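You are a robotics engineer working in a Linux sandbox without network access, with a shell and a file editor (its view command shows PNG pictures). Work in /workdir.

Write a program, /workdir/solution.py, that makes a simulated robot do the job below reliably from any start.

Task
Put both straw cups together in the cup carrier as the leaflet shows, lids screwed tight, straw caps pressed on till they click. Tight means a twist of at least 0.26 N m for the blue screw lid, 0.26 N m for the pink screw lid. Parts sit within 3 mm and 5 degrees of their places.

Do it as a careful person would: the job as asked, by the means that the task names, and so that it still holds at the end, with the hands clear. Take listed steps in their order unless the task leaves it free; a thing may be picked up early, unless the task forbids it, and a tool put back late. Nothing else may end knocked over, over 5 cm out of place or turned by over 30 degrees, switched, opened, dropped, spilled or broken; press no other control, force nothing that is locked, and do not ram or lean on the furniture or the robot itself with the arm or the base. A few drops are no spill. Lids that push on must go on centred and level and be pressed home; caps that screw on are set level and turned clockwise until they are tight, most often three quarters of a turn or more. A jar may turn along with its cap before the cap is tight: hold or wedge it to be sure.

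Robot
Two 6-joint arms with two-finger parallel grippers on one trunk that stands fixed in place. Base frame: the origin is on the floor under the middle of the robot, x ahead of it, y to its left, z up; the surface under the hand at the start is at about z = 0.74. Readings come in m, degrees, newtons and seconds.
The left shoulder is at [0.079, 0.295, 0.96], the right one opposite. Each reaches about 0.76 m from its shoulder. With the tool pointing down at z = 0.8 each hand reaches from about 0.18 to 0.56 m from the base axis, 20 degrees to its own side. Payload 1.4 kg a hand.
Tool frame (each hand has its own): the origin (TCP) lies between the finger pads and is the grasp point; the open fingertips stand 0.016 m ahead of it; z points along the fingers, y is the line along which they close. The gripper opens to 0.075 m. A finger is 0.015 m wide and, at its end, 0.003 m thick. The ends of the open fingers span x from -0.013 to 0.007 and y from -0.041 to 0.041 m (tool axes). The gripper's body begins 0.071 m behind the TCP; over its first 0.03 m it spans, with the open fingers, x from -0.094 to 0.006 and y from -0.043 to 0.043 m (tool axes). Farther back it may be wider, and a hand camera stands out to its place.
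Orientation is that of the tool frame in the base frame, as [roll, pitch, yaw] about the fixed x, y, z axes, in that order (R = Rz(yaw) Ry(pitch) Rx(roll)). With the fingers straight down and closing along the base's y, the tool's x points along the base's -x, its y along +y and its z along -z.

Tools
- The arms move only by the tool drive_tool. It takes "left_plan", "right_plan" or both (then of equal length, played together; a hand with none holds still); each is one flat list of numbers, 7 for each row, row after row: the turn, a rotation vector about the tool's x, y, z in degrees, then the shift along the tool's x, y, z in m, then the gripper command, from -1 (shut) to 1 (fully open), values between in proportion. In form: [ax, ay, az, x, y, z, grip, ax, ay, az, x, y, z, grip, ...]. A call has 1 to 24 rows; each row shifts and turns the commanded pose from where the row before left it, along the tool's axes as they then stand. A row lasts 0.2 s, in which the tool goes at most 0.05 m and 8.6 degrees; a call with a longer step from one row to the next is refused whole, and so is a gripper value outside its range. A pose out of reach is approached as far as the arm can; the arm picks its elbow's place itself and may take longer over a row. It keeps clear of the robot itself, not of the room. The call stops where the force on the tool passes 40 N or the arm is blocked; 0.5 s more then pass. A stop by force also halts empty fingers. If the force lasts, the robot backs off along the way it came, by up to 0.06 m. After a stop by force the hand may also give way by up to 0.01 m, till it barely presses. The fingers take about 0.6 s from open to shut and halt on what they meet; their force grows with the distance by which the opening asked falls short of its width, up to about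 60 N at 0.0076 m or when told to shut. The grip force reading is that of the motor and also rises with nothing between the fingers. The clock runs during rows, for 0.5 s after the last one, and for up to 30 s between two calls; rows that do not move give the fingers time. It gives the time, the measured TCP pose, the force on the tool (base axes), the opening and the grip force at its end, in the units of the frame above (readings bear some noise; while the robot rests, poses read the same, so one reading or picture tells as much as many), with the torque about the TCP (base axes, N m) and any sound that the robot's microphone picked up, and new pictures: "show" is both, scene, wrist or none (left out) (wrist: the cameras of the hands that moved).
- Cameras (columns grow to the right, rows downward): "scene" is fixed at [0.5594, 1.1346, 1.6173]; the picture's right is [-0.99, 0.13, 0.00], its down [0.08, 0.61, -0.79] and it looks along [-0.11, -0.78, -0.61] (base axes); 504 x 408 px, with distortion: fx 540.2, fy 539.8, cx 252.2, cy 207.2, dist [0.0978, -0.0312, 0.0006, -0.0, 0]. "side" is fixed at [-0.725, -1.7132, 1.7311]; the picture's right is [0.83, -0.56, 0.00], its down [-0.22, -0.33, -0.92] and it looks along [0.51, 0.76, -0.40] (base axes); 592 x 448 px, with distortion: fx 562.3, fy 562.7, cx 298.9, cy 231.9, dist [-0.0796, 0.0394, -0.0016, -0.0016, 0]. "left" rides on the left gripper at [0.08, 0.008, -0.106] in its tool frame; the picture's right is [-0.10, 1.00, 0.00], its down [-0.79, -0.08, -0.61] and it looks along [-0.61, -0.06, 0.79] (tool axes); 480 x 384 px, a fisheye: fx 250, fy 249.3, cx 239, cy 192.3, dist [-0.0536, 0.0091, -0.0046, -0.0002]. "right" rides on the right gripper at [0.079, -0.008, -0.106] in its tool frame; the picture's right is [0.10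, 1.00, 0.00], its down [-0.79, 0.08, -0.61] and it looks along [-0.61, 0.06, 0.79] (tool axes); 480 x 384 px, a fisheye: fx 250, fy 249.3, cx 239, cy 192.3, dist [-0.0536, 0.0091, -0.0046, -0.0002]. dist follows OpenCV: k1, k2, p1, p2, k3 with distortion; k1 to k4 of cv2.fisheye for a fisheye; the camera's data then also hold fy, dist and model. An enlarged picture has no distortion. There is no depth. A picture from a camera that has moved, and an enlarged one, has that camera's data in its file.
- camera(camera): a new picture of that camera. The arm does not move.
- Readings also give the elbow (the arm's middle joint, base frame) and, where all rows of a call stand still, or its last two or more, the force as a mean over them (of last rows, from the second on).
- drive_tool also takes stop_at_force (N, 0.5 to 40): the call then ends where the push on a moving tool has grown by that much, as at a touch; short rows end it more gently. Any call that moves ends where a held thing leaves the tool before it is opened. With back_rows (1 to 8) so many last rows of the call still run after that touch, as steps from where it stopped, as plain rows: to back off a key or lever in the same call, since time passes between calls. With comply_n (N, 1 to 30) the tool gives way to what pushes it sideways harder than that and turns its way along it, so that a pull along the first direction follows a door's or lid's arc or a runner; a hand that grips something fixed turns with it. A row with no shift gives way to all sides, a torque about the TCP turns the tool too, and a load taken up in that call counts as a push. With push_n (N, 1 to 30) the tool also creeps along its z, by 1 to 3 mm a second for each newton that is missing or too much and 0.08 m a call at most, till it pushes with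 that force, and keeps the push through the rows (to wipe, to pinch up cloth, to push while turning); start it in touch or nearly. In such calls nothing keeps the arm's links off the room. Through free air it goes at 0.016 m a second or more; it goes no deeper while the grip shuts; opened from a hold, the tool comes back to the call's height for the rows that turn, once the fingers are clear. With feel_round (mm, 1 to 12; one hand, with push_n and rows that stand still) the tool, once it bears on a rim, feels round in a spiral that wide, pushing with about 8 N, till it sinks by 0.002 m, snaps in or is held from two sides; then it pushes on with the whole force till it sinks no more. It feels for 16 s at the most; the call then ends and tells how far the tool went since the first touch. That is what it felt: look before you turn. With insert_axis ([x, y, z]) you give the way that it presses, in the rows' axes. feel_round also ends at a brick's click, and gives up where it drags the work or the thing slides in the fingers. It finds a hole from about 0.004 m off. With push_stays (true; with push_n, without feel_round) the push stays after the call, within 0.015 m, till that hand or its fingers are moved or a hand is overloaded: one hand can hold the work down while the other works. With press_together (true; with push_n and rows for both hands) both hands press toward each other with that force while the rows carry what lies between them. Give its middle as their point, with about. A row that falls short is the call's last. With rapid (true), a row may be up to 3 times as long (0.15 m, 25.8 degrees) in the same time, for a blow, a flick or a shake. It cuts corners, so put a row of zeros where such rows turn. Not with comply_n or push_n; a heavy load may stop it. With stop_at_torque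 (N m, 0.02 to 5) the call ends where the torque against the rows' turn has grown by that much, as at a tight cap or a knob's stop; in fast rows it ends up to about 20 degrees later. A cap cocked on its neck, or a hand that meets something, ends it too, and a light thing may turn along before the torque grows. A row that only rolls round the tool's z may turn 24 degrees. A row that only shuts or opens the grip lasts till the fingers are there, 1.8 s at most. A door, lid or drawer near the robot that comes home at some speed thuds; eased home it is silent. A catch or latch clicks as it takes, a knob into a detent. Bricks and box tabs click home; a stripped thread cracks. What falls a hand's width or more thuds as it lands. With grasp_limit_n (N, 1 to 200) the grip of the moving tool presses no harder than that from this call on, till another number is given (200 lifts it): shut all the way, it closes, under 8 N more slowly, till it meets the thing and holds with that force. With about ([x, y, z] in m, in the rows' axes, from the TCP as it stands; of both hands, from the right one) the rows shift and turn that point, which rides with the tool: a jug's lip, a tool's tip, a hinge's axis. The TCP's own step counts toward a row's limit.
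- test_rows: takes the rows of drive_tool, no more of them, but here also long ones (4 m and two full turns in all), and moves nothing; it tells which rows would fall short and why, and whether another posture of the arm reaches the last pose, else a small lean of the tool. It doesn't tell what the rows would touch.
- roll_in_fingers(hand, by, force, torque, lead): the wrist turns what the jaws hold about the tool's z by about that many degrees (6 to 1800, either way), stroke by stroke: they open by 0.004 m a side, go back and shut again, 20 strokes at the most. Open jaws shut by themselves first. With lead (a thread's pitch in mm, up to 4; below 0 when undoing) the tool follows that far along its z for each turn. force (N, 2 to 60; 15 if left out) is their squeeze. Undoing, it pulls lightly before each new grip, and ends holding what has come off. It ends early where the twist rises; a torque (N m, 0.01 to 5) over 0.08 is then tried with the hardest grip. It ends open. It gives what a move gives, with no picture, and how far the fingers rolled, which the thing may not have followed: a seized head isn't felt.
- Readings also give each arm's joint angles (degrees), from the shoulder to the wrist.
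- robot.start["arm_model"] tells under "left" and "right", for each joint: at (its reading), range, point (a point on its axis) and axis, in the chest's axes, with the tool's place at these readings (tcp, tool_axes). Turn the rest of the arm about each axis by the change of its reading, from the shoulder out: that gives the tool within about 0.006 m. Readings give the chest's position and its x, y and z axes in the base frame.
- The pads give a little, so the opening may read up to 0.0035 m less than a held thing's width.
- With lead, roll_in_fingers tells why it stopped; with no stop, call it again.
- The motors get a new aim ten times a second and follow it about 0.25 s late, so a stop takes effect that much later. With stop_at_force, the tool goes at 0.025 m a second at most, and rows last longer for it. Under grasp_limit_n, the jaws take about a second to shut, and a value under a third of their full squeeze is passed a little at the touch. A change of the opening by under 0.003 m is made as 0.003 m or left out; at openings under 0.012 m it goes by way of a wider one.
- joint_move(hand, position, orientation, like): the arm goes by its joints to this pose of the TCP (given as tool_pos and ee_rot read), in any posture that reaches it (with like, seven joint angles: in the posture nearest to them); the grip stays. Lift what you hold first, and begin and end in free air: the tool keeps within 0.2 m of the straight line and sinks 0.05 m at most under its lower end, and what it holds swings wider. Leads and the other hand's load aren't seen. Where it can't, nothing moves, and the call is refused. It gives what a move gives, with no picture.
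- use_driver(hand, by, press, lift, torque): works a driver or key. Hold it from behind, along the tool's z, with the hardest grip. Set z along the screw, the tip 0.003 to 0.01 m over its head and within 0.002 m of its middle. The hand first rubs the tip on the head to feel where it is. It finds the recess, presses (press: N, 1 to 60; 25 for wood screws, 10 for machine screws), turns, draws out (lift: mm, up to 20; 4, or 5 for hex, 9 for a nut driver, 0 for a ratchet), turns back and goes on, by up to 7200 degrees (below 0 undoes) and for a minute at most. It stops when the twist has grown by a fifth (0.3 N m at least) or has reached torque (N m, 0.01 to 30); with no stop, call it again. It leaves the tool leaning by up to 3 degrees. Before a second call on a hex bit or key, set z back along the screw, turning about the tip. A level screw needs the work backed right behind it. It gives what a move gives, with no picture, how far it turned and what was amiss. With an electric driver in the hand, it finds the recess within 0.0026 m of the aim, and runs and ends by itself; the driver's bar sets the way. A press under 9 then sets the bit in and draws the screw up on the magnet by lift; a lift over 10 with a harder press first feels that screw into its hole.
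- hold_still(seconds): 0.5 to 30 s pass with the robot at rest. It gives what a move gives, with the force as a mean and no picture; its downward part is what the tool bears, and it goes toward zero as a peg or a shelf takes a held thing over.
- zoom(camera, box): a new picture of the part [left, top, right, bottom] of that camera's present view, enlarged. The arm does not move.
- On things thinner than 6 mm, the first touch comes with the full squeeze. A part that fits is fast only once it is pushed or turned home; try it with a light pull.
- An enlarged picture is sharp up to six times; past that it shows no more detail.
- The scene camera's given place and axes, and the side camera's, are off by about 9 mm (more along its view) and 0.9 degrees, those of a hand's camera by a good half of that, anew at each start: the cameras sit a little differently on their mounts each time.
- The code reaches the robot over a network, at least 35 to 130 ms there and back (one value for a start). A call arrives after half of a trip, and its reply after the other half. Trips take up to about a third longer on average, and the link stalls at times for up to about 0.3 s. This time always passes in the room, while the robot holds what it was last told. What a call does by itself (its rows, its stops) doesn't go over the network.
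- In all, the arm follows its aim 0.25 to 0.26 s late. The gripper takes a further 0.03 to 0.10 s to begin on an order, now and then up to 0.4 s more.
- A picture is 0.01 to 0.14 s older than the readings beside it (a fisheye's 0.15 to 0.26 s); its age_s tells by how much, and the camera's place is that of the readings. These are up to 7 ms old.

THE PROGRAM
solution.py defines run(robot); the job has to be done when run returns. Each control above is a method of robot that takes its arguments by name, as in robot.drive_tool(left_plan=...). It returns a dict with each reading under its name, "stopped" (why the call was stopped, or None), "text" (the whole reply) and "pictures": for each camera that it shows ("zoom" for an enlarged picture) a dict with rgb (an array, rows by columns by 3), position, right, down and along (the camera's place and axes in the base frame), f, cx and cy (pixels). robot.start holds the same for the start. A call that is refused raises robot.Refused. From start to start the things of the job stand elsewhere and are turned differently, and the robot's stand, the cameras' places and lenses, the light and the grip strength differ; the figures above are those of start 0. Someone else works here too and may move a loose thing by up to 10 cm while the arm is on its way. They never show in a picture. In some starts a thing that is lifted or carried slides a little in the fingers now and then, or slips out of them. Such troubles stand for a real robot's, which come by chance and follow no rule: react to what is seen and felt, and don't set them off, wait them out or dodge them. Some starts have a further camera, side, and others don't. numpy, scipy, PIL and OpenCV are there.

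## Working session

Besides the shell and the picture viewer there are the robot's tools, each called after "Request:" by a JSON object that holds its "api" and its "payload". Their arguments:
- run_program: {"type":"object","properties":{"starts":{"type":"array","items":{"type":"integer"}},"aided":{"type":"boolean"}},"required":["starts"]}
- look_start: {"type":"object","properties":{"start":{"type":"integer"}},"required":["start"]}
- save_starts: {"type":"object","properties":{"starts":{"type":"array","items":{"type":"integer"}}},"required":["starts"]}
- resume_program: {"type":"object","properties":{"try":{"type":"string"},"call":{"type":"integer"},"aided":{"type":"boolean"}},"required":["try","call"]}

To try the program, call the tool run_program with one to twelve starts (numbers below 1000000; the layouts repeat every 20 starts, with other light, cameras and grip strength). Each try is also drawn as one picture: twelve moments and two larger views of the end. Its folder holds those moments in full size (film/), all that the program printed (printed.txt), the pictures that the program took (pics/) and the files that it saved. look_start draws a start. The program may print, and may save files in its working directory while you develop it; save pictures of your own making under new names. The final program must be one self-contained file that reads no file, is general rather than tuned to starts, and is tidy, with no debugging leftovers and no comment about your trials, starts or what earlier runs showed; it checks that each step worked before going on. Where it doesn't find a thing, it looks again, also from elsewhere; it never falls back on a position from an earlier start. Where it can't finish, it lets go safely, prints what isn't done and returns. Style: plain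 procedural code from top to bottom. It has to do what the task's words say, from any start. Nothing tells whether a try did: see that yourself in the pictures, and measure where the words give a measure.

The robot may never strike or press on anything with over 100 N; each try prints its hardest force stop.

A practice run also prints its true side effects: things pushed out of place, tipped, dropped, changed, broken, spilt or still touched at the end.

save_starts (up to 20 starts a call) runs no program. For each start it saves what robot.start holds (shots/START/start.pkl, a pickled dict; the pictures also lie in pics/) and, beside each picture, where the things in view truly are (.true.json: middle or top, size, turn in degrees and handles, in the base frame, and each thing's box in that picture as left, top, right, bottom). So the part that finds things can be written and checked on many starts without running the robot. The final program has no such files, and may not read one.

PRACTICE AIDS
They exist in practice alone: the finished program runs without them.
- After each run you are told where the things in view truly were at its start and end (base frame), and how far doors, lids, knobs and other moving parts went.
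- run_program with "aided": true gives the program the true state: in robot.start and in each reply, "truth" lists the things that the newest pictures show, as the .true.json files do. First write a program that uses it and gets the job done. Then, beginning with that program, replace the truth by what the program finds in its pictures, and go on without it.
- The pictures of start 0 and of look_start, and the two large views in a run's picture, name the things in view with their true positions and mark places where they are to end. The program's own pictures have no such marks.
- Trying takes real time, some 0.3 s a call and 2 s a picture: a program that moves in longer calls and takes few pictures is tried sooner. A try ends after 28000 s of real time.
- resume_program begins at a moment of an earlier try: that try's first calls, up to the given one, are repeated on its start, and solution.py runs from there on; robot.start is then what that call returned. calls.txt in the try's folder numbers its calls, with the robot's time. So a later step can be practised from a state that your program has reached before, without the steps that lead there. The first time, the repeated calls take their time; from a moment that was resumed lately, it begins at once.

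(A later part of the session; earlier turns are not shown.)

```bash
cd /workdir; cat src/d_look.py src/e_find.py
```

```text
# ---------------------------------------------------------------- keeping the map up to date
# Each thing has a pose with a covariance ("doubt") and may rest "on" another, be "held" by a
# hand or be "lost". A held part's pose in the hand is as uncertain as it is "loose". A part that
# is "home" has only its play, in millimetres.

PLAY = {"bumper": 0.55, "cup": 0.25, "basket": 0.9, "lid": 0.2, "straw": 0.6, "cap": 0.3}


def doubt_of(turn, shift, axes=np.eye(3)):
    """A covariance from spreads in degrees about, and millimetres along, some axes."""
    spread = np.kron(np.eye(2), axes) * np.r_[np.radians(turn), np.array(shift) / 1000]
    return spread @ spread.T


def upright(thing):
    return thing["pose"][1][2, 2] > 0.7


def freedom(thing, shift, turn=0.3):
    """The covariance of a thing that may have slid by so many millimetres on what bears it."""
    kind = thing["kind"]
    lean = 0.8 if kind == "straw" and thing["on"] == "stand" else 0
    if kind in PROFILE and upright(thing):
        turn = 0
    return doubt_of([lean, lean, turn], [shift, shift, 0.1])


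def stack_under(name):
    """The names of a thing and of all that bears it."""
    return [name] + stack_under(things[name]["on"]) if name else []


def lost(name):
    return any(things[other]["lost"] for other in stack_under(name))


def known(hand=None):
    """The things whose place is known; of held ones, only that in this hand."""
    return {name: thing for name, thing in things.items() if not lost(name) and thing["held"] in (None, hand)}


def put(name, pose):
    """Give a thing a new pose; what it bears goes along."""
    change = compose(pose, inverse(things[name]["pose"]))
    if things[name]["kind"] in PROFILE:
        change = pose[0] - things[name]["pose"][0], np.eye(3)
    for other, thing in things.items():
        if name in stack_under(other)[1:]:
            thing["pose"] = compose(change, thing["pose"])
    things[name]["pose"] = pose


def jostled(name, shift=1.5):
    """Allow for a push on all that stands together with a thing."""
    for other, thing in things.items():
        if stack_under(other)[-1] == stack_under(name)[-1]:
            thing["doubt"] = thing["doubt"] + freedom(thing, shift, shift)


def take_view(robot, hand, spots=()):
    """The hand camera's picture once the arm is at rest, with enlargements of spots given as (point, radius)."""
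    arm = arms[hand]
    for _ in range(3):
        pictures = [robot.camera(camera=hand)["pictures"][hand]]
        place, axes = compose(tool_at(hand, arm["q"]), nominal_mount(hand))
        if angle(pictures[0]["along"], axes[:, 2]) < 0.3 and np.linalg.norm(pictures[0]["position"] - place) < 0.0016:
            break
        send(robot, {hand: []})
    camera = compose(true_pose(hand), arm["mount"])
    height, width = pictures[0]["rgb"].shape[:2]
    for point, radius in spots:
        u, v = pixels(pictures[0], camera, point)[0]
        half = np.clip(pictures[0]["f"] * radius / np.linalg.norm(point - camera[0]), 40, 110)
        box = [int(np.clip(value, 0, limit)) for value, limit in
               ((u - half, width), (v - half, height), (u + half, width), (v + half, height))]
        if min(box[2] - box[0], box[3] - box[1]) > 45:
            pictures.append(robot.zoom(camera=hand, box=box)["pictures"]["zoom"])
    return view_of(hand, pictures)


def view_of(hand, pictures):
    arm, other = arms[hand], other_hand(hand)
    body, fingers = arm_spheres(other, joints_for(other, true_pose(other)), arms[other]["gap"])
    spheres = np.vstack([body, fingers]) + [0, 0, 0, 0.004]
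    read = tool_at(hand, arm["q"])
    return dict(hand=hand, posture=posture(hand, arm["q"]), read=read, gap=arm["gap"], raw=pictures, seen=[],
                other=spheres[np.linalg.norm(spheres[:, :3] - read[0], axis=1) < 0.3])


def made_ready(views):
    """Prepare the views' pictures and set their tool poses as expected. Returns those poses' covariance."""
    twists, doubt = errors_at([view["posture"] for view in views])
    for view, twist in zip(views, twists):
        if "pictures" not in view:
            view["pictures"] = [prepare(picture, view["hand"], view["gap"]) for picture in view["raw"]]
        view["mount"] = arms[view["hand"]]["mount"]
        view["tool"] = view["expected"] = twisted(view["read"], twist)
    return doubt + np.kron(np.eye(len(views)), doubt_of([0.25] * 3, [1.2] * 3))


def fix_from(view, doubt, after):
    """What the fit of a single view, with these covariances before and after, tells of the arm's error."""
    information = np.linalg.inv(after[:6, :6]) - np.linalg.inv(doubt)
    surprise = np.linalg.solve(doubt, twist_between(view["expected"], view["tool"]))
    return dict(view["posture"], information=information,
                evidence=information @ twist_between(view["read"], view["tool"]) + surprise)


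def trial_item(view, name, slide=0, turn=0):
    """A copy of a thing to be fitted; a held one may have slid or turned between the fingers."""
    item = dict(things[name], name=name)
    if item["home"] and not item["held"]:
        return dict(item, tied=True, doubt=freedom(item, PLAY[item["kind"]]) + doubt_of([0] * 3, UP * (item["kind"] == "lid")))
    if not item["held"]:
        return dict(item, doubt=item["doubt"] + freedom(item, 0.3, 0.1))
    (p, R), turned, loose = item["in_hand"], about("y", turn), item["loose"]
    item["pose"] = compose(view["tool"], (PINCH * UP + turned @ (p - slide * R[:, 2] - PINCH * UP), turned @ R))
    axis, jaws = item["pose"][1][:, 2], view["tool"][1][:, 1]
    across = block_diag(np.eye(3) - np.outer(axis, axis), np.eye(3))
    item["doubt"] = across @ doubt_of(loose * np.array([0.4, 1.5, 0.4]), loose * np.array([0.6, 0.3, 0.6]), view["tool"][1]) @ across
    if item["kind"] == "bumper":
        item["squeeze"] = np.eye(3) - np.outer(jaws, jaws) * max(0, 1 - view["gap"] / WIDTH["bumper"])
    return item


def find_in_hand(view, name):
    """Try several ways in which a held part may have slipped, and keep the one that fits best."""
    doubt, best, others = made_ready([view]), None, list(known().values())
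    for slide, turn in ((0, 0), (0.005, 0), (0.011, 0), (-0.005, 0), (0, 5), (0, -5), (0, 13), (0, -13), (0, 25), (0, -25)):
        item = trial_item(view, name, slide, turn)
        fit([dict(view)], doubt, [item], 7, others)
        if best is None or merit(item) > merit(best) + 0.08:
            best = item
        if support(best) > 0.75:
            break
    trace("   in hand", name, round(support(best), 2), best["shown"], slide, turn)
    if support(best) > 0.3:
        things[name]["in_hand"] = compose(inverse(view["tool"]), best["pose"])


def find_nearby(view, name, others):
    """Seek a thing a little way from where it was. Returns whether it is there."""
    thing = things[name]
    item = dict(thing, doubt=thing["doubt"] + freedom(thing, 6, 3))
    fit([dict(view, expected=view["tool"])], doubt_of([0.1] * 3, [0.5] * 3), [item], 16, others)
    if support(item) < 0.5 or item["shown"][0] < 20:
        return False
    put(name, item["pose"])
    jostled(name, 2)
    return True


def take_in(view):
    """Correct the map and the arm's errors from a view, and mark as lost what is clearly not where it was."""
    present, held = known(view["hand"]), held_by(view["hand"])
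    blockers = [present.pop("leaflet")] if "leaflet" in present else []
    names = sorted(present, key=lambda name: len(stack_under(name)))
    for name in names:
        if things[name]["home"] and not things[name]["held"]:
            things[name]["pose"] = shifted(seat_of(name), thread_left(name) * UP)
    if held and things[held]["loose"] > 1:
        find_in_hand(view, held)
    missing, widest = {}, 7
    for _ in range(4):
        doubt = made_ready([view])
        items = [trial_item(view, name) for name in names if not set(stack_under(name)) & set(missing)]
        if not items:
            return
        after = fit([view], doubt, items, widest, blockers)
        poor = [item for item in items if item["shown"][0] >= 24 and support(item) < 0.3 and not item.get("tied")]
        if poor and widest == 7 and sum(item["fitting"][0] for item in items) < 0.4 * sum(item["shown"][0] for item in items):
            widest = 16
            continue
        for item in poor:
            if item["held"] or not find_nearby(view, item["name"], blockers + [other for other in items if other is not item]):
                missing[item["name"]] = item
        if not poor:
            break
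    trace("   missing", {name: (item["shown"][0], round(support(item), 2)) for name, item in missing.items()}) if missing else 0
    learn([fix_from(view, doubt, after)])
    for i, item in enumerate(items, 1):
        name, shown = item["name"], item["shown"][0] >= 10 and support(item) >= 0.3
        view["seen"] += [name] * bool(shown)
        if shown and item["held"]:
            things[name].update(pose=item["pose"], in_hand=compose(inverse(view["tool"]), item["pose"]), loose=0.05)
        elif shown or "carrier" in stack_under(name) and (item.get("tied") or not item["on"]):
            put(name, item["pose"])
            things[name]["doubt"] = after[6 * i:6 * i + 6, 6 * i:6 * i + 6]
    for name, item in missing.items():
        if view["seen"] and item["shown"][0] >= 40 and support(item) < 0.17 and not item["on"] and not item["held"]:
            things[name]["lost"] = True


def look(robot, hand, *spots):
    """Take a view into the map. Returns the names of the things that are seen where they were."""
    view = take_view(robot, hand, spots)
    take_in(view)
    return view["seen"]
# ---------------------------------------------------------------- finding things

WANTED = {"carrier": ("carrier", "white"), "stand": ("stand", "wood"), "leaflet": ("leaflet", "white"),
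          **{f"{colour} {kind}": (kind, "white" if kind == "basket" else colour) for colour in COLOURS for kind in PROFILE}}
BASE = {f"{colour} {kind}": f"{colour} {base}" if base else "carrier" for colour in COLOURS
        for kind, base in zip(PROFILE, (None, "bumper", "cup", "cup", "lid", "straw"))}
WORK_AREA = (np.array([0.18, -0.64]), np.array([0.85, 0.64]))
LYING_LEAN = {"basket": 3.7, "straw": 1.4}
LEAFLET_LEAN = 60
STRAW_HOLE = np.array([0.03, 0, 0.005])
# Where the left hand first looks from, the right one opposite: x, y, z, tip outward, turn.
SURVEY = [(0.34, 0.39, 0.975, 0, 0), (0.48, 0.37, 0.99, 15, 0), (0.47, 0.14, 0.99, 15, 0),
          (0.35, 0.13, 0.98, 0, 0), (0.36, 0.17, 0.95, 10, -75)]
SEARCH_SPOTS = [np.array([x, y, TABLE]) for x in (0.28, 0.46, 0.64) for y in (-0.5, -0.25, 0, 0.25, 0.5)]


def resting(kind, spot, heading=0, tip=0):
    """The pose of a round part on the table, tipped by 0, 90 or 180 degrees toward a heading."""
    radii, heights = np.transpose(PROFILE[kind]) / 1000
    R = about("z", heading) @ about("y", tip - (tip == 90) * LYING_LEAN.get(kind, 0))
    lowest = (heights * R[2, 2] - radii * np.hypot(*R[:2, 2])).min()
    return np.array([*(spot[:2] - R[:2, 2] * heights[-1] / 2), TABLE - lowest]), R


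def patches(view, colour, height):
    """The patches of a colour as they would lie at a height: middle, area and heading of each."""
    picture, camera = view["pictures"][0], compose(view["tool"], view["mount"])
    if colour not in picture:
        tone = tones(picture["image"])[..., CHANNEL[colour]]
        if colour == "white":
            tone = cv2.morphologyEx(tone, cv2.MORPH_TOPHAT, np.ones((13, 13)))
        picture[colour] = []
        for level in (0.35, 0.6, 0.9):
            mask = cv2.morphologyEx(((tone > level) & picture["free"]).view(np.uint8), cv2.MORPH_CLOSE, np.ones((5, 5)))
            outlines = cv2.findContours(mask, cv2.RETR_LIST, cv2.CHAIN_APPROX_SIMPLE)[0]
            picture[colour] += [outline[:, 0] for outline in outlines if cv2.contourArea(outline) > 20]
    for outline in picture[colour]:
        points = on_level(picture, camera, outline, TABLE + height)[:, :2]
        m = cv2.moments(cv2.convexHull(1000 * points.astype(np.float32)))
        spot = np.array([m["m10"], m["m01"]]) / max(m["m00"], 1) / 1000
        slant = np.linalg.norm(spot - camera[0][:2]) / (camera[0][2] - TABLE - height)
        if slant < 1.6 and (spot > WORK_AREA[0]).all() and (spot < WORK_AREA[1]).all():
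            yield spot, m["m00"], np.degrees(np.arctan2(2 * m["mu11"], m["mu20"] - m["mu02"])) / 2, slant


def guesses(view, kind, colour, tips):
    """Poses that a thing may have, going by the patches of colour in a view."""
    if kind == "carrier":
        for label, side in zip(COLOURS, (-1, 1)):
            for spot, area, heading, _ in patches(view, label, CARRIER[2] / 1000):
                for R in (about("z", heading), about("z", heading + 180)) if 300 < area < 1000 else ():
                    yield np.r_[spot, TABLE] - R @ [side * POCKET[0] / 1000, np.mean(LABEL[1:]) / 1000, 0], R
    elif kind == "leaflet":
        R = about("z", -90) @ about("x", LEAFLET_LEAN)
        for label, across in zip(COLOURS, LEAFLET_DISC):
            disc = R @ [across / 1000, LEAFLET_DISC[2] / 1000, 0]
            for spot, area, _, _ in patches(view, label, disc[2]):
                if 1000 < area < 5000 and spot[0] > 0.55:
                    yield np.r_[spot - disc[:2], TABLE], R
    elif kind == "stand":
        for spot, area, heading, _ in patches(view, colour, STAND[2] / 2000):
            if 5000 < area < 18000:
                R = about("z", heading)
                yield np.r_[spot, TABLE], R @ about("z", 180 * (R[:, 0] @ things["stand"]["pose"][1][:, 0] < 0))
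    else:
        width, length = 2 * max(PROFILE[kind])[0], PROFILE[kind][-1][1]
        for tip in tips:
            for spot, area, heading, slant in patches(view, colour, (width if tip == 90 else length) / 2000):
                if tip == 90 and 0.4 < area / (width * length * np.hypot(1, slant)) < 1.7:
                    for turn in range(0, 360, 180 if length > 1.5 * width else 60):
                        yield resting(kind, spot, heading + turn, tip)
                elif tip != 90 and kind != "straw" and 0.45 < area / (0.79 * width ** 2 + width * length * slant) < 1.5:
                    yield resting(kind, spot, 0, tip)
        for spot, area, _, _ in patches(view, colour, length / 1000) if kind in ("cup", "basket") and 0 in tips else ():
            if 0.3 < area / (0.79 * width ** 2) < 1.4:
                yield resting(kind, spot)


def perches(name):
    """What a part may rest on other than the table, and its poses there."""
    kind, base = things[name]["kind"], BASE.get(name)
    if kind == "straw" and not lost("stand"):
        for side in (-1, 1):
            yield "stand", (compose(things["stand"]["pose"], (STRAW_HOLE * [side, 1, 1], np.eye(3)))[0], np.eye(3))
    if "in_hand" in things[name] and not lost(base):
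        for lift in (0, ENTRY[kind] / 2, ENTRY[kind]):
            yield base, shifted(seat_of(name), lift * UP)


def overlaps(item):
    """Whether an item on the table stands where a known thing does."""
    spot = np.r_[middle(item), 0.004][None]
    return not item["on"] and any(distances(spot, boxes_of({name: thing})).min() < 0 for name, thing in known().items())


def search(views, name, tips=(0,)):
    """Fit a thing wherever the views suggest it. Returns the fitted items that hold up."""
    made_ready(views)
    (kind, colour), tried, found = WANTED[name], [], []
    axis, others = 2 if kind in PROFILE else 0, list(known(views[0]["hand"]).values())
    for on, pose in [*perches(name), *((None, pose) for view in views for pose in guesses(view, kind, colour, tips))]:
        item = dict(kind=kind, colour=colour, pose=pose, on=on, pivot=PROFILE[kind][-1][1] / 2000 if axis else 0)
        if overlaps(item) or not on and any(np.linalg.norm(pose[0] - p) < 0.012 and angle(pose[1][:, axis], R[:, axis]) < 25
                                            for p, R in tried):
            continue
        item["doubt"] = freedom(item, 1.5 if on else 12, 20) + (on == BASE.get(name, "")) * doubt_of([4, 4, 0], [2, 2, 4])
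        near = sorted(views, key=lambda view: -in_sight(view, item))
        tried.append(pose)
        for count in (1, 4)[:len(views)]:
            item.update(pose=pose, views=[dict(view) for view in near[:count]])
            fit(item["views"], made_ready(item["views"]), [item], 5 if on == "stand" else 12, others)
            if support(item) < 0.3 or overlaps(item):
                break
        else:
            found.append(dict(item, name=name))
        tried.append(item["pose"])
    return found


def in_sight(view, thing):
    """A measure of how well a view shows a thing."""
    camera, picture = compose(view["tool"], view["mount"]), view["pictures"][0]
    points = edges_of(thing, camera[0])[0][::4]
    u, v = np.clip(pixels(picture, camera, points), 0, np.array(picture["free"].shape[::-1]) - 1).astype(int).T
    clear = picture["free"][v, u] & ~hidden(points, camera[0], known().values())
    return clear.sum() / max(1, len(clear)) / np.linalg.norm(middle(thing) - camera[0])


def merit(item):
    """How well an item fits; those on the neighbouring tables count for less."""
    return item["fitting"].sum() / (item["shown"].sum() + 40) - 4 * max(0, abs(item["pose"][0][1]) - 0.57)


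def anchor(views):
    """Find the carrier with each hand, which ties both to one map. Returns whether that worked."""
    best = []
    for hand in HANDS:
        found = [item for view in views if view["hand"] == hand for item in search([view], "carrier")]
        best.append(max(found, key=merit, default=None))
        if best[-1] is None or merit(best[-1]) < 0.45:
            return False
    things["carrier"].update(pose=best[0]["pose"], lost=False, doubt=freedom(best[0], 0.1, 0.1))
    for item in best:
        view = item["views"][0]
        tool = compose(things["carrier"]["pose"], compose(inverse(item["pose"]), view["tool"]))
        doubt = made_ready([view])
        view["tool"] = tool
        learn([fix_from(view, doubt, fit([view], doubt, [dict(things["carrier"])], 5))])
    return True


def refit(views, widest):
    """Fit all known things and the views together, and learn the arms' errors anew from that."""
    made_ready(views)
    for view in views:
        view["expected"] = view["read"]
    postures, present = [view["posture"] for view in views], known().values()
    items = [dict(thing, doubt=freedom(thing, 40, 10)) for thing in present]
    doubt = covariance(postures, postures)
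    information = np.linalg.inv(fit(views, doubt, items, widest))
    information[:len(doubt), :len(doubt)] -= np.linalg.inv(doubt + 1e-12 * np.eye(len(doubt)))
    blocks = [information[i:i + 6, i:i + 6] for i in range(0, len(information), 6)]
    errors.clear()
    learn([dict(view["posture"], information=block, evidence=block @ twist_between(view["read"], view["tool"]))
           for view, block in zip(views, blocks)])
    for thing, item, block in zip(present, items, blocks[len(views):]):
        thing.update(pose=item["pose"], doubt=np.linalg.inv(block) + freedom(thing, 1, 0.5))


def identify(views, names, tips=None):
    """Put into the map those of some lost things that the views show, the surest first."""
    found = []
    for name in names:
        found += search(views, name, tips or ((90,) if things[name]["kind"] == "cap" else (0,)))
    for item in sorted(found, key=lambda item: -merit(item) - 0.06 * (upright(item) and item["kind"] != "cap")):
        name = item["name"]
        trace("   cand", name, item["on"], item["pose"][0], item["pose"][1][:, 2], round(merit(item), 2), item["shown"])
        if things[name]["lost"] and merit(item) > 0.4 and not overlaps(item):
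            put(name, item["pose"])
            things[name].update(on=item["on"], lost=False, home=False, sought=False, pivot=0, doubt=freedom(item, 3, 5))
            jostled(name)


def survey(robot):
    """Look over the table with both hands and make the map."""
    for name, (kind, colour) in WANTED.items():
        things[name] = dict(kind=kind, colour=colour, pose=(np.array([0.45, 0, 0]), np.eye(3)), doubt=np.zeros((6, 6)),
                            on=None, held=None, lost=True, home=False, turned=0)
    views = [view_of(hand, [robot.start["pictures"][hand]]) for hand in HANDS]
    for offset in (0, -0.03, 0.02):
        for x, y, z, tip, turn in SURVEY:
            goals = {hand: (np.array([x + offset, y * SIDE[hand], z + abs(offset)]),
                            about("z", turn * SIDE[hand]) @ about("y", -tip) @ FINGERS_DOWN) for hand in HANDS}
            move_freely(robot, {hand: dense([arms[hand]["q"], joints_for(hand, goals[hand])]) for hand in HANDS}, still=2)
            views += [take_view(robot, hand) for hand in HANDS]
        for hand in HANDS:
            calibrate_camera(hand, [view["raw"][0] for view in views if view["hand"] == hand], WIDE_OPEN)
        if anchor(views):
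            break
    else:
        raise Trouble("the carrier is nowhere to be seen")
    refit(views, 12)
    for kinds in (("leaflet", "stand", "cup", "bumper", "lid"), ("leaflet", "stand", *PROFILE)):
        identify(views, [name for name, thing in things.items() if thing["lost"] and thing["kind"] in kinds])
        refit(views, 7)


def outlook(spot):
    """The hand and the tool pose that give the best close view of a spot."""
    options, others = [], [thing for thing in known().values() if np.linalg.norm(middle(thing) - spot) > 0.01]
    for hand in [hand for hand in HANDS if held_by(hand)] or HANDS:
        world, load, out = obstacles(hand), load_spheres(hand), spot - arm_base(hand)
        for tip, turn, height in product((0, 15, 30, 45), (0, -35, 35, -80, 80), (0.17, 0.24, 0.31)):
            R = about("z", np.degrees(np.arctan2(out[1], out[0])) + turn) @ about("y", -tip) @ FINGERS_DOWN
            sight, behind = R @ about("y", -13)[:, 2], R @ arms[hand]["mount"][0]
            eye = spot + sight * (TABLE + height + behind[2] - spot[2]) / sight[2]
            cost, joints = joint_strain(hand, [(eye - behind, R)])
            if cost < np.inf and clearance(hand, joints[0], arms[hand]["gap"], world, load=load) > 0.025:
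                cost += 40 * np.linalg.norm(eye - spot) + 6 * hidden(spot[None], eye, others)[0]
                options.append((cost + abs(joints[0] - arms[hand]["q"]).max() / 60, hand, (eye - behind, R)))
    return min(options, key=lambda option: option[0], default=(0, None, None))[1:]


def find(robot, name):
    """Look for a thing, first where it was and then all over the table, until a close view shows it."""
    thing = things[name]
    spots = sorted(SEARCH_SPOTS, key=lambda spot: np.linalg.norm(spot - middle(thing)))
    if middle(thing)[2] > TABLE:
        spots.insert(0, middle(thing))
    for _ in range(len(spots)):
        spot = spots.pop(0)
        hand, pose = outlook(spot)
        if hand:
            park(robot, other_hand(hand))
            travel(robot, hand, pose)
            thing["lost"] = True
            view = take_view(robot, hand, [(spot, EXTENT[thing["kind"]] + 0.025)])
            take_in(view)
            identify([view], [name], (0, 90, 180))
        if not thing["lost"]:
            if np.linalg.norm(middle(thing) - spot) < 0.02:
                return
            spots.insert(0, middle(thing))
    raise Trouble(f"the {name} is nowhere to be seen")
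```

```bash
cd /workdir; cat src/f_plan.py src/h_job.py
```

```text
# ---------------------------------------------------------------- choosing grips
# A part is pinched across its axis at some height, a little ahead of the TCP. Tilt is the angle
# between the fingers and that axis, spin the turn about it. A lying cap that can't be reached so
# is pinched askew, and laid down elsewhere.

Grip = namedtuple("Grip", "hand height tilt skew", defaults=[0])

PINCH = 0.009
PINCH_HEIGHT = {"bumper": 0.025, "cup": 0.066, "basket": 0.075, "lid": 0.012, "straw": 0.1262, "cap": 0.011}
WIDTH = {"bumper": 0.059, "cup": 0.052, "basket": 0.047, "lid": 0.058, "straw": 0.008, "cap": 0.018}
# How high a part's foot sits over that of the part it goes on, and how far above that it meets the opening.
SEAT = {"bumper": 0.005, "cup": 0.004, "basket": 0.0244, "lid": 0.082, "straw": -0.054, "cap": 0.1145}
ENTRY = {"bumper": 0.0116, "cup": 0.028, "basket": 0.0696, "lid": 0.0215, "straw": 0.084, "cap": 0.0155}
HOVER = 0.04
# A cup is held at these heights from its lid's foot, by a hand that comes down from higher up.
HOLD_HEIGHTS = (-0.039, -0.031, -0.023, -0.017)
HOLD_TILTS = (-75, -67, -60, -52, -45, -38)
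HOLD_HOVER = 0.075
SHORT_STROKE = 20
TILTS = range(-180, 180, 5)
SKEW_COST = {0: 0, 90: 3, 30: 8, 60: 8, 120: 8, 150: 8}


def point_on(pose, height):
    return pose[0] + height * pose[1][:, 2]


def seat_of(name):
    """The pose that a part has when it is home on its base."""
    kind, (p, R) = things[name]["kind"], things[BASE[name]]["pose"]
    if kind == "bumper":
        across = POCKET[0] * (-1 if things[name]["colour"] == "blue" else 1)
        p = p + R @ [across / 1000, POCKET[1] / 1000, 0]
    return p + SEAT[kind] * UP, np.eye(3)


def way_out(kind, base):
    """How far a part must be lifted to be clear of what it rests on."""
    return ENTRY[kind] + 0.015 if base not in (None, "stand") else 0.05 if base else 0.03


def axis_frame(R):
    """A round part's orientation with a spin that depends on its axis alone."""
    if R[2, 2] > 0.7:
        return swing(UP, R[:, 2])
    if R[2, 2] < -0.7:
        return swing(-UP, R[:, 2]) @ about("y", 180)
    return about("z", np.degrees(np.arctan2(R[1, 2], R[0, 2]))) @ about("y", angle(R[:, 2], UP))


def grasp_pose(pose, grip, spin):
    """The tool pose for a grip on a part, with the fingertips kept off the table."""
    R = about("z", grip.skew) @ axis_frame(pose[1]) @ about("z", spin) @ about("y", -grip.tilt) @ FINGERS_DOWN
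    p = point_on(pose, grip.height) - PINCH * R[:, 2]
    return p + max(0, TABLE + 0.001 - p[2] - 0.0155 * R[2, 2] + 0.006 * abs(R[2, 0])) * UP, R


def opening(kind, skew=0):
    return min(WIDE_OPEN, WIDTH[kind] + (0.027 if skew else 0.018))


def joint_strain(hand, poses):
    """The joints for some tool poses, and what speaks against them; infinite where they can't be had."""
    joints, room = [], 90
    for pose in poses:
        joints.append(joints_for(hand, pose))
        room = min(room, joint_room(joints[-1]))
        if room < 3:
            return np.inf, joints
    return max(0, 14 - room) ** 2 / 25 + (joints[0][4] / 45) ** 2 + (joints[0][5] / 100) ** 2, joints


def crowding(hand, joints, gap, world, touching):
    free = 1000 * min(clearance(hand, q, gap, world, touching) for q in joints)
    return max(0, 24 - free) ** 2 / 40 if free > 3 else np.inf


def grips_at(name, pose, base, grips):
    """For each of the grips that can hold a part at a pose on a base, and over it: the least cost and its spin."""
    kind, touching, best = things[name]["kind"], [name] + stack_under(base), {}
    others = [thing for other, thing in known().items() if other not in touching]
    worlds = {hand: obstacles(hand, [name]) for hand in HANDS}
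    lifts = np.array([0, 1, 0.5]) * max(HOVER, way_out(kind, base))
    watched = point_on(pose, ENTRY[kind] if base else PINCH_HEIGHT[kind])
    for grip in grips:
        hand, options = grip.hand, []
        for spin in range(-180, 180, 15 if abs(pose[1][2, 2]) > 0.7 else 180):
            tool = grasp_pose(pose, grip, spin)
            if tool[1][2, 2] < 0.4:
                options.append((*joint_strain(hand, [shifted(tool, lift * UP) for lift in lifts]), spin, tool))
        for cost, joints, spin, tool in sorted(options, key=lambda option: option[0]):
            if cost >= best.get(grip, [np.inf])[0]:
                break
            if joints[0][2] < 60:
                cost += max(0, 44 - true_joints(hand, tool)[2]) ** 2 / 12
            eye = compose(shifted(tool, lifts[1] * UP), arms[hand]["mount"])[0]
            cost += crowding(hand, joints, opening(kind, grip.skew), worlds[hand], touching)
            cost += 6 * hidden(watched[None], eye, others)[0] + ((angle(tool[1][:, 2], -UP) - 10) / 35) ** 2
            if cost < best.get(grip, [np.inf])[0]:
                best[grip] = cost, spin
    return best


def best_transfer(here, there):
    """The cost of the cheapest grip that serves at two places, and that grip; infinite if there is none."""
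    return min([(here[grip][0] + there[grip][0] + SKEW_COST[grip.skew], grip) for grip in here if grip in there],
               default=(np.inf, None))


def free_spots(name):
    """Roomy places on the table within easy reach, the best first."""
    world = obstacles("left", [name])
    spots = np.array([(x, y) for x in np.arange(0.27, 0.6, 0.025) for y in np.arange(-0.45, 0.46, 0.025)])
    room = np.array([distances(np.array([[*spot, TABLE + 0.01, 0], [*spot, TABLE + 0.09, 0]]), world).min() for spot in spots])
    near = np.linalg.norm(spots - things[name]["pose"][0][:2], axis=1)
    merit = np.minimum(room, 0.11) - 0.15 * np.hypot(spots[:, 0] - 0.38, 0.5 * spots[:, 1]) - 0.05 * near
    chosen = []
    for i in np.argsort(-merit):
        if room[i] > 0.03 + max(WIDTH[things[name]["kind"]], PROFILE[things[name]["kind"]][-1][1] / 1000) / 2:
            if all(np.linalg.norm(spots[i] - other) > 0.09 for other in chosen):
                chosen.append(spots[i])
    return chosen[:8]


def plan_move(name):
    """The grip and spin with which to pick a part, and where to lay it down first if that grip can't take it home."""
    part = things[name]
    kind, pose = part["kind"], part["pose"]
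    height = PINCH_HEIGHT[kind]
    if pose[1][2, 2] < -0.7:
        height = min(height, PROFILE[kind][-1][1] / 1000 - 0.018)
    grips = [Grip(hand, height, tilt) for hand in HANDS for tilt in TILTS]
    here, home = grips_at(name, pose, part["on"], grips), grips_at(name, seat_of(name), BASE[name], grips)
    (cost, grip), relay = best_transfer(here, home), None
    if cost > 12:
        if kind == "cap" and abs(pose[1][2, 2]) < 0.7:
            here.update(grips_at(name, pose, part["on"], [g._replace(skew=skew) for g in grips for skew in SKEW_COST if skew]))
        grips = sorted(here, key=lambda g: here[g][0] + SKEW_COST[g.skew])[:25] + list(home)
        rests = [] if upright(part) else [(heading, 90) for heading in range(0, 360, 30)]
        rests += [(0, 0)] * (kind not in ("straw", "cap"))
        for spot in free_spots(name):
            for rest in rests:
                place = resting(kind, spot, *rest)
                there = grips_at(name, place, None, set(grips))
                first, candidate = best_transfer(here, there)
                total = first + 6 + min(40, best_transfer(there, home)[0])
                if total < cost:
                    cost, grip, relay = total, candidate, place
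            if relay and cost < 14 + here[grip][0] + SKEW_COST[grip.skew]:
                break
    if cost == np.inf:
        raise Trouble("no hand can move it")
    trace("plan", name, round(cost, 1), grip, here[grip][1], relay and relay[0])
    return grip, here[grip][1], relay


def stations(name, grips, hover):
    """Where a hand can come down on a lid or its cup: for each grip and spin, the room, the strain and the arm's spheres."""
    hand, found = grips[0].hand, {}
    world, touching = obstacles(hand), [f"{things[name]['colour']} {kind}" for kind in ("bumper", "cup", "basket", "lid")]
    for grip, spin in product(grips, range(0, 360, 10)):
        tool = grasp_pose(things[name]["pose"], grip, spin)
        cost, joints = joint_strain(hand, [shifted(tool, lift * UP) for lift in (0, hover / 2, hover)])
        if cost < np.inf and joint_room(joints[0]) > 4:
            room = min(clearance(hand, q, WIDE_OPEN, world, touching) for q in joints)
            if room > 0.002:
                shapes = [arm_spheres(hand, q, WIDE_OPEN) for q in joints[::2]]
                found[grip, spin] = room, cost, np.array([np.vstack([body[4:], fingers[::3]]) for body, fingers in shapes])
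    return found


def plan_stroke(name):
    """The grip for a long stroke that turns a lid, and its first and last spin."""
    options = []
    for grip in (Grip(hand, PINCH_HEIGHT["lid"], tilt) for hand in HANDS for tilt in range(0, 50, 10)):
        free, length = stations(name, [grip], HOVER), 0
        for spin in range(720, 0, -10):
            room, cost, _ = free.get((grip, spin % 360), (0, 0, None))
            length = length + 10 if room > 0.01 and cost < 5 else 0
            options.append((min(length, 200) - abs(grip.tilt - 10) + length / 100, grip, spin + length - 10, spin))
    _, grip, first, last = max(options)
    if first - last < 30:
        raise Trouble("no hand can turn it")
    return grip, first, last


def plan_tightening(name):
    """The grips and spins for one hand to hold a cup from the side and for the other to give its lid a short stroke."""
    options = []
    for holder in HANDS:
        holds = stations(name, [Grip(holder, *way) for way in product(HOLD_HEIGHTS, HOLD_TILTS)], HOLD_HOVER)
        turns = stations(name, [Grip(other_hand(holder), PINCH_HEIGHT["lid"], tilt) for tilt in range(-45, 70, 10)], HOVER)
        spheres = np.reshape([turn[2] for turn in turns.values()], (-1, 4))
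        for hold, (room, cost, own) in holds.items() if turns else ():
            gaps = spacing(spheres, own[0]).reshape(len(turns), -1).min(1)
            rooms = {turn: min(room, gap, turns[turn][0], 0.02) for turn, gap in zip(turns, gaps) if gap > 0.002}
            for grip, spin in rooms:
                least = min(rooms.get((grip, (spin - back) % 360), 0) for back in range(0, SHORT_STROKE + 1, 10))
                strain = cost + turns[grip, spin][1] + abs(grip.tilt - 15) / 15
                options += [(least - strain / 3000, least, *hold, grip, spin)] if least else []
    trace("tightening", max(options, default=None))
    if not options:
        raise Trouble("there is no room for both hands")
    return max(options)[2:]


# ---------------------------------------------------------------- the job

def recover(robot, name):
    """After a trouble, free the fingers unless they carry the part, and take the hands up."""
    part = things[name]
    if part["held"] and not part["on"]:
        lift_out(robot, name)
        check_hold(robot, name)
        return
    if part["held"]:
        let_go(robot, name, opening(part["kind"]))
    heights = {hand: true_pose(hand)[0][2] - TABLE for hand in HANDS}
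    low = sorted((hand for hand in HANDS if heights[hand] < 0.21), key=heights.get)
    for hand in low[::-1]:
        set_gap(robot, hand, max(arms[hand]["gap"], opening(part["kind"])))
        rise(robot, hand, max(0.04, 0.13 - heights[hand]))
        if hand != low[0]:
            park(robot, hand)


def advance(robot, name, stuck):
    """Do the next thing that a part needs. Returns whether it needs nothing more."""
    part = things[name]
    for other in (stack_under(BASE[name]) + stack_under(name))[::-1]:
        if things[other]["lost"] or other == name and not part["held"] and not upright(part):
            find(robot, other)
    if part["held"]:
        (put_aside if stuck else insert)(robot, name)
        return False
    for other, thing in things.items():
        if thing["lost"] and not thing.get("sought") and other != "leaflet":
            thing["sought"] = True
            find(robot, other)
    part["home"] = settled(name)
    if not part["home"]:
        grip, spin, relay = plan_move(name)
        pick(robot, name, grip, spin)
        heard.clear()
        if relay:
            set_down(robot, name, [relay])
        else:
            insert(robot, name)
    elif part["kind"] == "lid" and part["turned"] < FREE_TURNING:
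        screw(robot, name)
    elif part["kind"] == "lid" and not part.get("tight"):
        tighten(robot, name)
    elif part["kind"] == "cap" and not snapped():
        click(robot, name)
    else:
        return True
    return False


def assemble(robot, name):
    """Get a part home and fastened, starting afresh after each trouble. Returns whether that worked."""
    troubles = 0
    for _ in range(14):
        try:
            if troubles:
                recover(robot, name)
            done, troubles = advance(robot, name, troubles >= 3), 0
            trace("STATE", name, done)
            if done:
                return True
        except (Trouble, robot.Refused, np.linalg.LinAlgError) as trouble:
            print(f"{name}: {trouble}")
            troubles += 1
    with suppress(Trouble, robot.Refused):
        recover(robot, name)
        if things[name]["held"]:
            put_aside(robot, name)
    with suppress(Trouble, robot.Refused):
        if things[name]["held"]:
            things[name]["lost"] = True
            let_go(robot, name, WIDE_OPEN)
    return False


def run(robot):
    for hand in HANDS:
        q = joints_read(robot.start, hand)
        arms[hand] = dict(q=q, aim=q + SAG, lag=np.zeros(6), travel=np.zeros(6), gap=WIDE_OPEN, grip=1.0,
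                          mount=nominal_mount(hand))
    undone = [f"{colour} {kind}" for kind in PROFILE for colour in COLOURS]
    try:
        survey(robot)
        trace("STATE", "surveyed")
        for name in list(undone):
            if (BASE[name] == "carrier" or things[BASE[name]].get("home")) and assemble(robot, name):
                undone.remove(name)
        for hand in HANDS:
            park(robot, hand)
    except (Trouble, robot.Refused) as trouble:
        print(trouble)
    print("Not done: " + ", ".join(undone) if undone else "Both cups are together.")
```

```bash
cd /workdir; cat src/g_skills.py
```

```text
# ---------------------------------------------------------------- picking and setting

BUMPER_SQUEEZED = 0.051
GRIP_FORCE = {"cup": 30, "basket": 25, "lid": 40, "straw": 35, "cap": 30}
TOLERANCE = {"bumper": 0.001, "cup": 0.001, "basket": 0.001, "lid": 0.0008, "straw": 0.0006, "cap": 0.0006}
# How far over its seat a part may come to rest before it is let go or fastened.
PROUD = {"bumper": 0, "cup": 0, "basket": 0.004, "lid": 0.0055, "straw": 0, "cap": 0.001}
# Where to aim, in millimetres across and along the jaws, as one try follows another.
AIMS = [(0, 0), (0, 0), (1, 0), (-1, 0), (0, 1), (0, -1), (2, 0), (-2, 0)]


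def pinch_point(tool):
    return tool[0] + PINCH * tool[1][:, 2]


def close_up(name, point):
    return point, WIDTH[things[name]["kind"]] / 2 + 0.018


def reach(robot, hand, goal):
    """Move to a pose through free air, and again while the readings say that it was missed."""
    for within in (0.0016, 0.0016, 0.0018, 0.0022, 0.0026, 0.003):
        if np.linalg.norm(pinch_point(true_pose(hand)) - pinch_point(goal)) < within:
            return
        move(robot, hand, goal)
    if np.linalg.norm(pinch_point(true_pose(hand)) - pinch_point(goal)) > 0.008:
        raise Trouble(f"the {hand} hand does not get there")


def expect(robot, name, hand, *spots):
    """Look at a part that stands somewhere."""
    if name not in look(robot, hand, *spots):
        things[name]["lost"] = True
        raise Trouble("it is not where it was")


def holding(hand, kind):
    return kind == "bumper" or arms[hand]["gap"] > WIDTH[kind] - 0.0055


def pinch(robot, name, grip, force):
    """Shut the fingers on a part, which then rides with the hand."""
    part, hand = things[name], grip.hand
    if part["kind"] == "bumper":
        set_gap(robot, hand, BUMPER_SQUEEZED)
    else:
        shut(robot, hand, force)
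    if not holding(hand, part["kind"]):
        part["lost"] = True
        raise Trouble("the fingers missed it")
    p, R = compose(inverse(true_pose(hand)), part["pose"])
    part.update(held=hand, grip=grip, in_hand=(p - point_on((p, R), grip.height) * [0, 1, 0], R), pivot=grip.height, loose=3)


def let_go(robot, name, gap):
    part = things[name]
    hand = part["held"]
    part.update(held=None, pivot=0, doubt=freedom(part, 2, 8))
    jostled(name)
    set_gap(robot, hand, gap)


def approach(robot, name, grip, spin, hover=HOVER):
    """Bring the open fingers round a part. The other hand makes room, unless it holds something."""
    hand = grip.hand

    def over(height):
        return shifted(grasp_pose(things[name]["pose"], grip, spin), height * UP)

    if arms[other_hand(hand)]["grip"] > -1:
        park(robot, other_hand(hand))
    arms[hand]["grip"] = 2 * opening(things[name]["kind"], grip.skew) / WIDE_OPEN - 1
    travel(robot, hand, over(hover))
    expect(robot, name, hand, (pinch_point(over(0)), 0.05))
    if np.linalg.norm((true_pose(hand)[0] - over(0)[0])[:2]) > 0.004:
        move(robot, hand, over(hover - 0.008))
    move(robot, hand, over(0.002))
    expect(robot, name, hand)
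    reach(robot, hand, over(0))


def check_hold(robot, name, *spots):
    """Look at a held part and make sure that it is still there. Returns the names of the things seen."""
    part = things[name]
    hand, kind = part["held"], part["kind"]
    if kind == "straw" and part["loose"] > 0.5:
        spots += ((point_on(held_pose(name), 0.11), 0.025),)
    seen = look(robot, hand, *spots) if holding(hand, kind) else []
    if name not in seen and part["loose"] < 1 and holding(hand, kind):
        part["loose"] = 3
        seen = look(robot, hand, *spots)
    if not holding(hand, kind) or kind == "bumper" and name not in seen:
        part.update(pose=resting(kind, pinch_point(true_pose(hand))), lost=True)
        let_go(robot, name, opening(kind))
        raise Trouble("it has slipped out of the fingers")
    return seen


def held_pose(name):
    return compose(true_pose(things[name]["held"]), things[name]["in_hand"])


def pick(robot, name, grip, spin):
    """Grip a part and lift it clear."""
    part = things[name]
    approach(robot, name, grip, spin)
    pinch(robot, name, grip, GRIP_FORCE.get(part["kind"]))
    jostled(name)
    lift = way_out(part["kind"], part["on"])
    part.update(on=None, turned=0)
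    move(robot, grip.hand, shifted(true_pose(grip.hand), lift * UP), 0.07)
    check_hold(robot, name, close_up(name, held_pose(name)[0]))


def tool_for(name, pose, like):
    """The tool pose, turned much like another, that puts a held part at a pose."""
    p, R = things[name]["in_hand"]
    turned = swing(like[1] @ R[:, 2], pose[1][:, 2]) @ like[1]
    return pose[0] - turned @ p, turned


def withdraw(robot, name):
    """Let go of a part, take the fingers up and see how it has come to rest."""
    part = things[name]
    hand, height = part["held"], PINCH_HEIGHT[part["kind"]]
    let_go(robot, name, max(arms[hand]["gap"], WIDTH[part["kind"]]) + 0.014)
    rise(robot, hand, 0.035)
    if part["on"]:
        part.update(pivot=height, doubt=doubt_of([2, 2, 0], [2, 2, 2]))
    expect(robot, name, hand, close_up(name, point_on(part["pose"], height)))


def set_down(robot, name, places):
    """Leave a held part on the table, at the first of some poses that the hand can reach."""
    part = things[name]
    hand, grip = part["held"], part["grip"]
    for pose in places:
        for _, spin in grips_at(name, pose, None, [grip]).values():
            travel(robot, hand, shifted(grasp_pose(pose, grip, spin), 0.025 * UP))
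            check_hold(robot, name)
            follow(robot, {hand: line(hand, shifted(grasp_pose(pose, grip, spin), -0.001 * UP))}, 0.04)
            part["pose"] = pose
            withdraw(robot, name)
            return
    raise Trouble("there is no place to set it down")


def put_aside(robot, name):
    """Leave a held part at any free place, standing if it can stand."""
    kind, spots = things[name]["kind"], free_spots(name)
    rests = [(heading, 90) for heading in range(0, 360, 30)]
    rests.insert(len(rests) * (kind == "straw"), (0, 0))
    set_down(robot, name, (resting(kind, spot, *rest) for rest in rests for spot in spots))


def landing(name, aim):
    """Where a held part's foot lands beside a point if the shoulder alone lowers it, and its height over it.

    Also how a degree of each joint changes these three, and the foot's shift for each metre of height.
    """
    hand, foot = things[name]["held"], held_pose(name)[0]
    points, axes, _ = chain(hand, joints_for(hand, true_pose(hand)))
    moves = np.radians(np.cross(axes, foot - points))
    arc = moves[1] / moves[1, 2]
    along_arc = np.eye(3) - np.outer(arc * [1, 1, 0], UP)
    return along_arc @ (foot - aim), moves @ along_arc.T, arc


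def nudge(robot, hand, offset, effects):
    """Cancel a small offset with the one or two joints that can do so most exactly."""
    options = []
    for joints in [*combinations((0, 2, 3, 4, 5), 1), *combinations((0, 2, 3, 4, 5), 2)]:
        turns, lever = np.zeros(6), effects[list(joints), :2]
        turns[list(joints)] = np.linalg.solve(lever @ lever.T + 0.0004 ** 2 * np.eye(len(joints)), -lever @ offset[:2])
        after = offset + turns @ effects
        slop = (turns != 0) * np.where(turns * arms[hand]["lag"] > 0, 0.04, 0.1) * np.linalg.norm(effects[:, :2], axis=1)
        spoilt = np.r_[after[:2], slop, 0.0003 * turns, max(0, abs(after[2] - 0.0045) - 0.002)]
        options.append((spoilt @ spoilt, turns))
    turns = min(options, key=lambda option: option[0])[1]
    trace("   nudge", 1000 * offset, turns)
    turn_joints(robot, hand, turns)
    arms[hand]["aim"] = arms[hand]["q"] + arms[hand]["lag"] + SAG


def watch_mouth(robot, name):
    """Look at a held part and at the opening that it is to enter. Returns where that is."""
    rim = ENTRY[things[name]["kind"]]
    seen = check_hold(robot, name, close_up(name, point_on(seat_of(name), rim)))
    if lost(BASE[name]) or not set(seen) & set(stack_under(BASE[name])):
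        things["carrier"]["lost"] = True
        raise Trouble("its place is not where it was")
    return point_on(seat_of(name), rim)


def align(robot, name, like, bias):
    """Bring a held part just over its opening, looking at both until they line up."""
    hand, kind = things[name]["held"], things[name]["kind"]
    for _ in range(5):
        aim = watch_mouth(robot, name) + bias
        offset, _, arc = landing(name, aim)
        miss, lean = np.hypot(*offset[:2]), angle(held_pose(name)[1][:, 2], UP)
        trace("align", name, 1000 * offset, round(lean, 1), "in hand", 1000 * things[name]["in_hand"][0])
        if miss > 0.045:
            raise Trouble("its place has moved")
        if miss > 0.004 or lean > 2.5 or not 0.001 < offset[2] < 0.008:
            over = tool_for(name, (aim + 0.0045 * arc, np.eye(3)), like)
            if miss > 0.005 or lean > 4:
                move(robot, hand, shifted(over, 0.007 * UP))
            move(robot, hand, over, 0.05)
        elif miss < TOLERANCE[kind]:
            return
        for _ in range(3):
            offset, effects, _ = landing(name, aim)
            if np.hypot(*offset[:2]) < 0.6 * TOLERANCE[kind]:
                break
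            nudge(robot, hand, offset, effects)


def enter(robot, name, like):
    """Lower a lined-up part into its opening and on to its seat. Returns whether it got there."""
    part = things[name]
    hand, kind = part["held"], part["kind"]
    mouth = point_on(seat_of(name), ENTRY[kind])
    for most in (0.016, 0.004):
        offset, effects, _ = landing(name, mouth)
        if offset[2] > -0.0045:
            turn_joints(robot, hand, np.eye(6)[1] * -min(0.006 + offset[2], most) / effects[1, 2])
    for depth, least in ((0.006, 0.0015), (0.016, 0.008))[:1 + (ENTRY[kind] > 0.025)]:
        if depth > 0.006:
            follow(robot, {hand: line(hand, tool_for(name, (mouth - depth * UP, np.eye(3)), like))}, 0.04)
        part["loose"] = 0.7
        jostled(BASE[name], 0.7)
        mouth = watch_mouth(robot, name)
        miss = held_pose(name)[0] - mouth
        trace("entering", name, 1000 * miss, arms[hand]["force"])
        if miss[2] > -least or np.hypot(*miss[:2]) > 0.005:
            return False
    for slack in (0.003, 0.006):
        follow(robot, {hand: line(hand, tool_for(name, shifted(seat_of(name), -0.001 * UP), like))}, 0.06)
        trace("down", name, 1000 * (held_pose(name)[0] - seat_of(name)[0]), arms[hand]["force"])
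        if (held_pose(name)[0] - seat_of(name)[0])[2] < PROUD[kind] + slack:
            return True
    return False


def lift_out(robot, name):
    """Take a held part up till it is clear of its opening."""
    part = things[name]
    above = held_pose(name)[0] - seat_of(name)[0]
    lift = way_out(part["kind"], BASE[name]) - above[2] if np.hypot(*above[:2]) < 0.05 else 0
    rise(robot, part["held"], max(lift, 0.012))
    part["loose"] = 3
    jostled(BASE[name])


def insert(robot, name):
    """Carry a held part to its opening, put it in and let go."""
    part, seat = things[name], seat_of(name)
    axis = part["in_hand"][1][:, 2]
    grip = part["grip"]._replace(tilt=np.degrees(np.arctan2(-axis[0], -axis[2])))
    ways = {} if grip.skew else grips_at(name, seat, BASE[name], [grip])
    if not ways:
        raise Trouble("this grip does not reach its place")
    like = grasp_pose(seat, grip, ways[grip][1])
    peek = -0.03 * like[1][:, 2] * [1, 1, 0] * (part["kind"] == "cap")
    travel(robot, part["held"], tool_for(name, shifted(seat, way_out(part["kind"], BASE[name]) * UP + peek), like))
    part["loose"] = 3
    jaws = unit(like[1][:, 1] * [1, 1, 0])
    for across, along in AIMS:
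        align(robot, name, like, (across * np.cross(UP, jaws) + along * jaws) / 1000)
        if enter(robot, name, like):
            part.update(pose=shifted(seat_of(name), thread_left(name) * UP), on=BASE[name])
            withdraw(robot, name)
            return
        lift_out(robot, name)
    raise Trouble("it does not go in")


def settled(name):
    """Whether a part rests on its seat. If so, the map takes the part's height and axis from that."""
    part, seat = things[name], seat_of(name)[0]
    kind, height = part["kind"], PINCH_HEIGHT[part["kind"]]
    miss, lean = point_on(part["pose"], height) - seat - height * UP, angle(part["pose"][1][:, 2], UP)
    if part["on"] == BASE[name]:  # dev
        trace("settled?", name, 1000 * miss, round(lean, 1))
    astray = np.hypot(*miss[:2]) > (0.008 if kind == "lid" else 0.004)
    amiss = astray or abs(miss[2] - PROUD[kind] / 2) > PROUD[kind] / 2 + 0.004 or lean > 5
    if part["on"] != BASE[name] or amiss and not part.get("turned"):
        return False
    miss[2] = thread_left(name)
    part.update(pose=(seat + miss, np.eye(3)), pivot=0, doubt=freedom(part, 1))
    return True


# ---------------------------------------------------------------- fastening
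# A lid is run down its thread with one hand; once it is snug, the cup turns along. Then the other
# hand holds the cup. The twist that is read holds the wrist's friction too, so twice the least is asked.

TIGHT = 0.26
THREAD_TURN = 455
THREAD_HEIGHT = 0.0045
FREE_TURNING = 560


def thread_left(name):
    """How far a lid has yet to sink on its thread."""
    part = things[name]
    return (part["kind"] == "lid") * THREAD_HEIGHT * max(0, 1 - part.get("turned", 0) / THREAD_TURN)


def arc(name, grip, first, last):
    """The path along which a grip turns round a lid."""
    spins = np.linspace(first, last, 2 + int(abs(last - first) / 3))
    return {grip.hand: [joints_for(grip.hand, grasp_pose(things[name]["pose"], grip, spin)) for spin in spins]}


def regrip(robot, name, grip, spin, first):
    """Let go of a lid and take the fingers back to where a stroke begins."""
    let_go(robot, name, WIDE_OPEN)
    move_freely(robot, arc(name, grip, spin, first))
    expect(robot, name, grip.hand)
    reach(robot, grip.hand, grasp_pose(things[name]["pose"], grip, first))


def screw(robot, name):
    """Turn a lid clockwise in long strokes, pressing the cup down so that it stays."""
    lid = things[name]
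    grip, first, last = plan_stroke(name)
    trace("screw", grip, first, last)
    approach(robot, name, grip, first)
    while True:
        pinch(robot, name, grip, 60)
        last = max(last, first - 20 - FREE_TURNING + lid["turned"])
        follow(robot, arc(name, grip, first, last), force=14)
        trace("   turned", arms[grip.hand]["force"], arms[grip.hand]["torque"])
        lid["turned"] += first - last
        lid["pose"] = np.r_[lid["pose"][0][:2], seat_of(name)[0][2] + thread_left(name)], np.eye(3)
        unload(robot, grip.hand)
        trace("stroke", lid["turned"], lid["pose"][0])
        if lid["turned"] >= FREE_TURNING:
            break
        regrip(robot, name, grip, last, first)
    withdraw(robot, name)


def wring(robot, poses, twist):
    """Command the holding and the turning hand to their poses, each set ahead by its side of a twist."""
    aims = {}
    for (hand, pose), side in zip(poses.items(), (-1, 1)):
        q = true_joints(hand, pose)
        aims[hand] = np.linspace(arms[hand]["aim"], q + SAG + deflection(hand, q, 0, side * twist), 3)[1:]
        arms[hand]["lag"] = np.zeros(6)
    send(robot, aims)


def tighten(robot, name):
    """Hold a cup with one hand and turn its lid with the other, step by step, until it is tight."""
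    lid = things[name]
    hold, side, grip, first = plan_tightening(name)
    holder, hand = hold.hand, grip.hand
    approach(robot, name, hold, side, HOLD_HOVER)
    shut(robot, holder, 35)
    jostled(name)
    if not holding(holder, "cup"):
        raise Trouble("the fingers missed its cup")
    approach(robot, name, grip, first)
    for _ in range(15):
        pinch(robot, name, grip, 60)
        fixed, (p, R), axis, twist = true_pose(holder), true_pose(hand), lid["pose"][0], 0
        for turn in np.arange(3, SHORT_STROKE + 4, 2.5):
            wring(robot, {holder: fixed, hand: (axis + about("z", -turn) @ (p - axis), about("z", -turn) @ R)}, twist)
            twist = max(0, arms[hand]["torque"][2])
            trace("   wring", turn, arms[hand]["force"], arms[hand]["torque"], arms[holder]["force"], arms[holder]["torque"], arms[hand]["gap"], arms[holder]["gap"], 1000 * (true_pose(holder)[0] - fixed[0]), 1000 * (true_pose(hand)[0] - p))
            if twist > 2 * TIGHT:
                lid["tight"] = True
                break
        wring(robot, {holder: fixed, hand: true_pose(hand)}, 0)
        trace("stroke", turn, twist)
        if lid.get("tight"):
            break
        regrip(robot, name, grip, first - turn, first)
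    withdraw(robot, name)
    park(robot, hand)
    set_gap(robot, holder, WIDE_OPEN)
    rise(robot, holder, HOLD_HOVER)


def click(robot, name):
    """Take a cap anew from above and press it down, ever harder, until it is heard to snap on."""
    cap = things[name]
    ways = grips_at(name, cap["pose"], cap["on"], [Grip(hand, 0.013, tilt) for hand in HANDS for tilt in range(-20, 60, 5)])
    if not ways:
        raise Trouble("no hand can press it")
    grip = min(ways, key=lambda grip: ways[grip][0] + abs(grip.tilt - 5) / 5)
    hand = grip.hand
    trace("click", grip, ways[grip])
    approach(robot, name, grip, ways[grip][1])
    pinch(robot, name, grip, 50)
    pose = true_pose(hand)
    for force in (12, 20, 28, 34, 39):
        press(robot, hand, force, pose)
        trace("   press", force, arms[hand]["force"])
        if snapped() or arms[hand]["force"][2] > 34:
            break
    unload(robot, hand, pose)
    withdraw(robot, name)


def snapped():
    return any("snap" in sound or "click" in sound for sound in heard)
```

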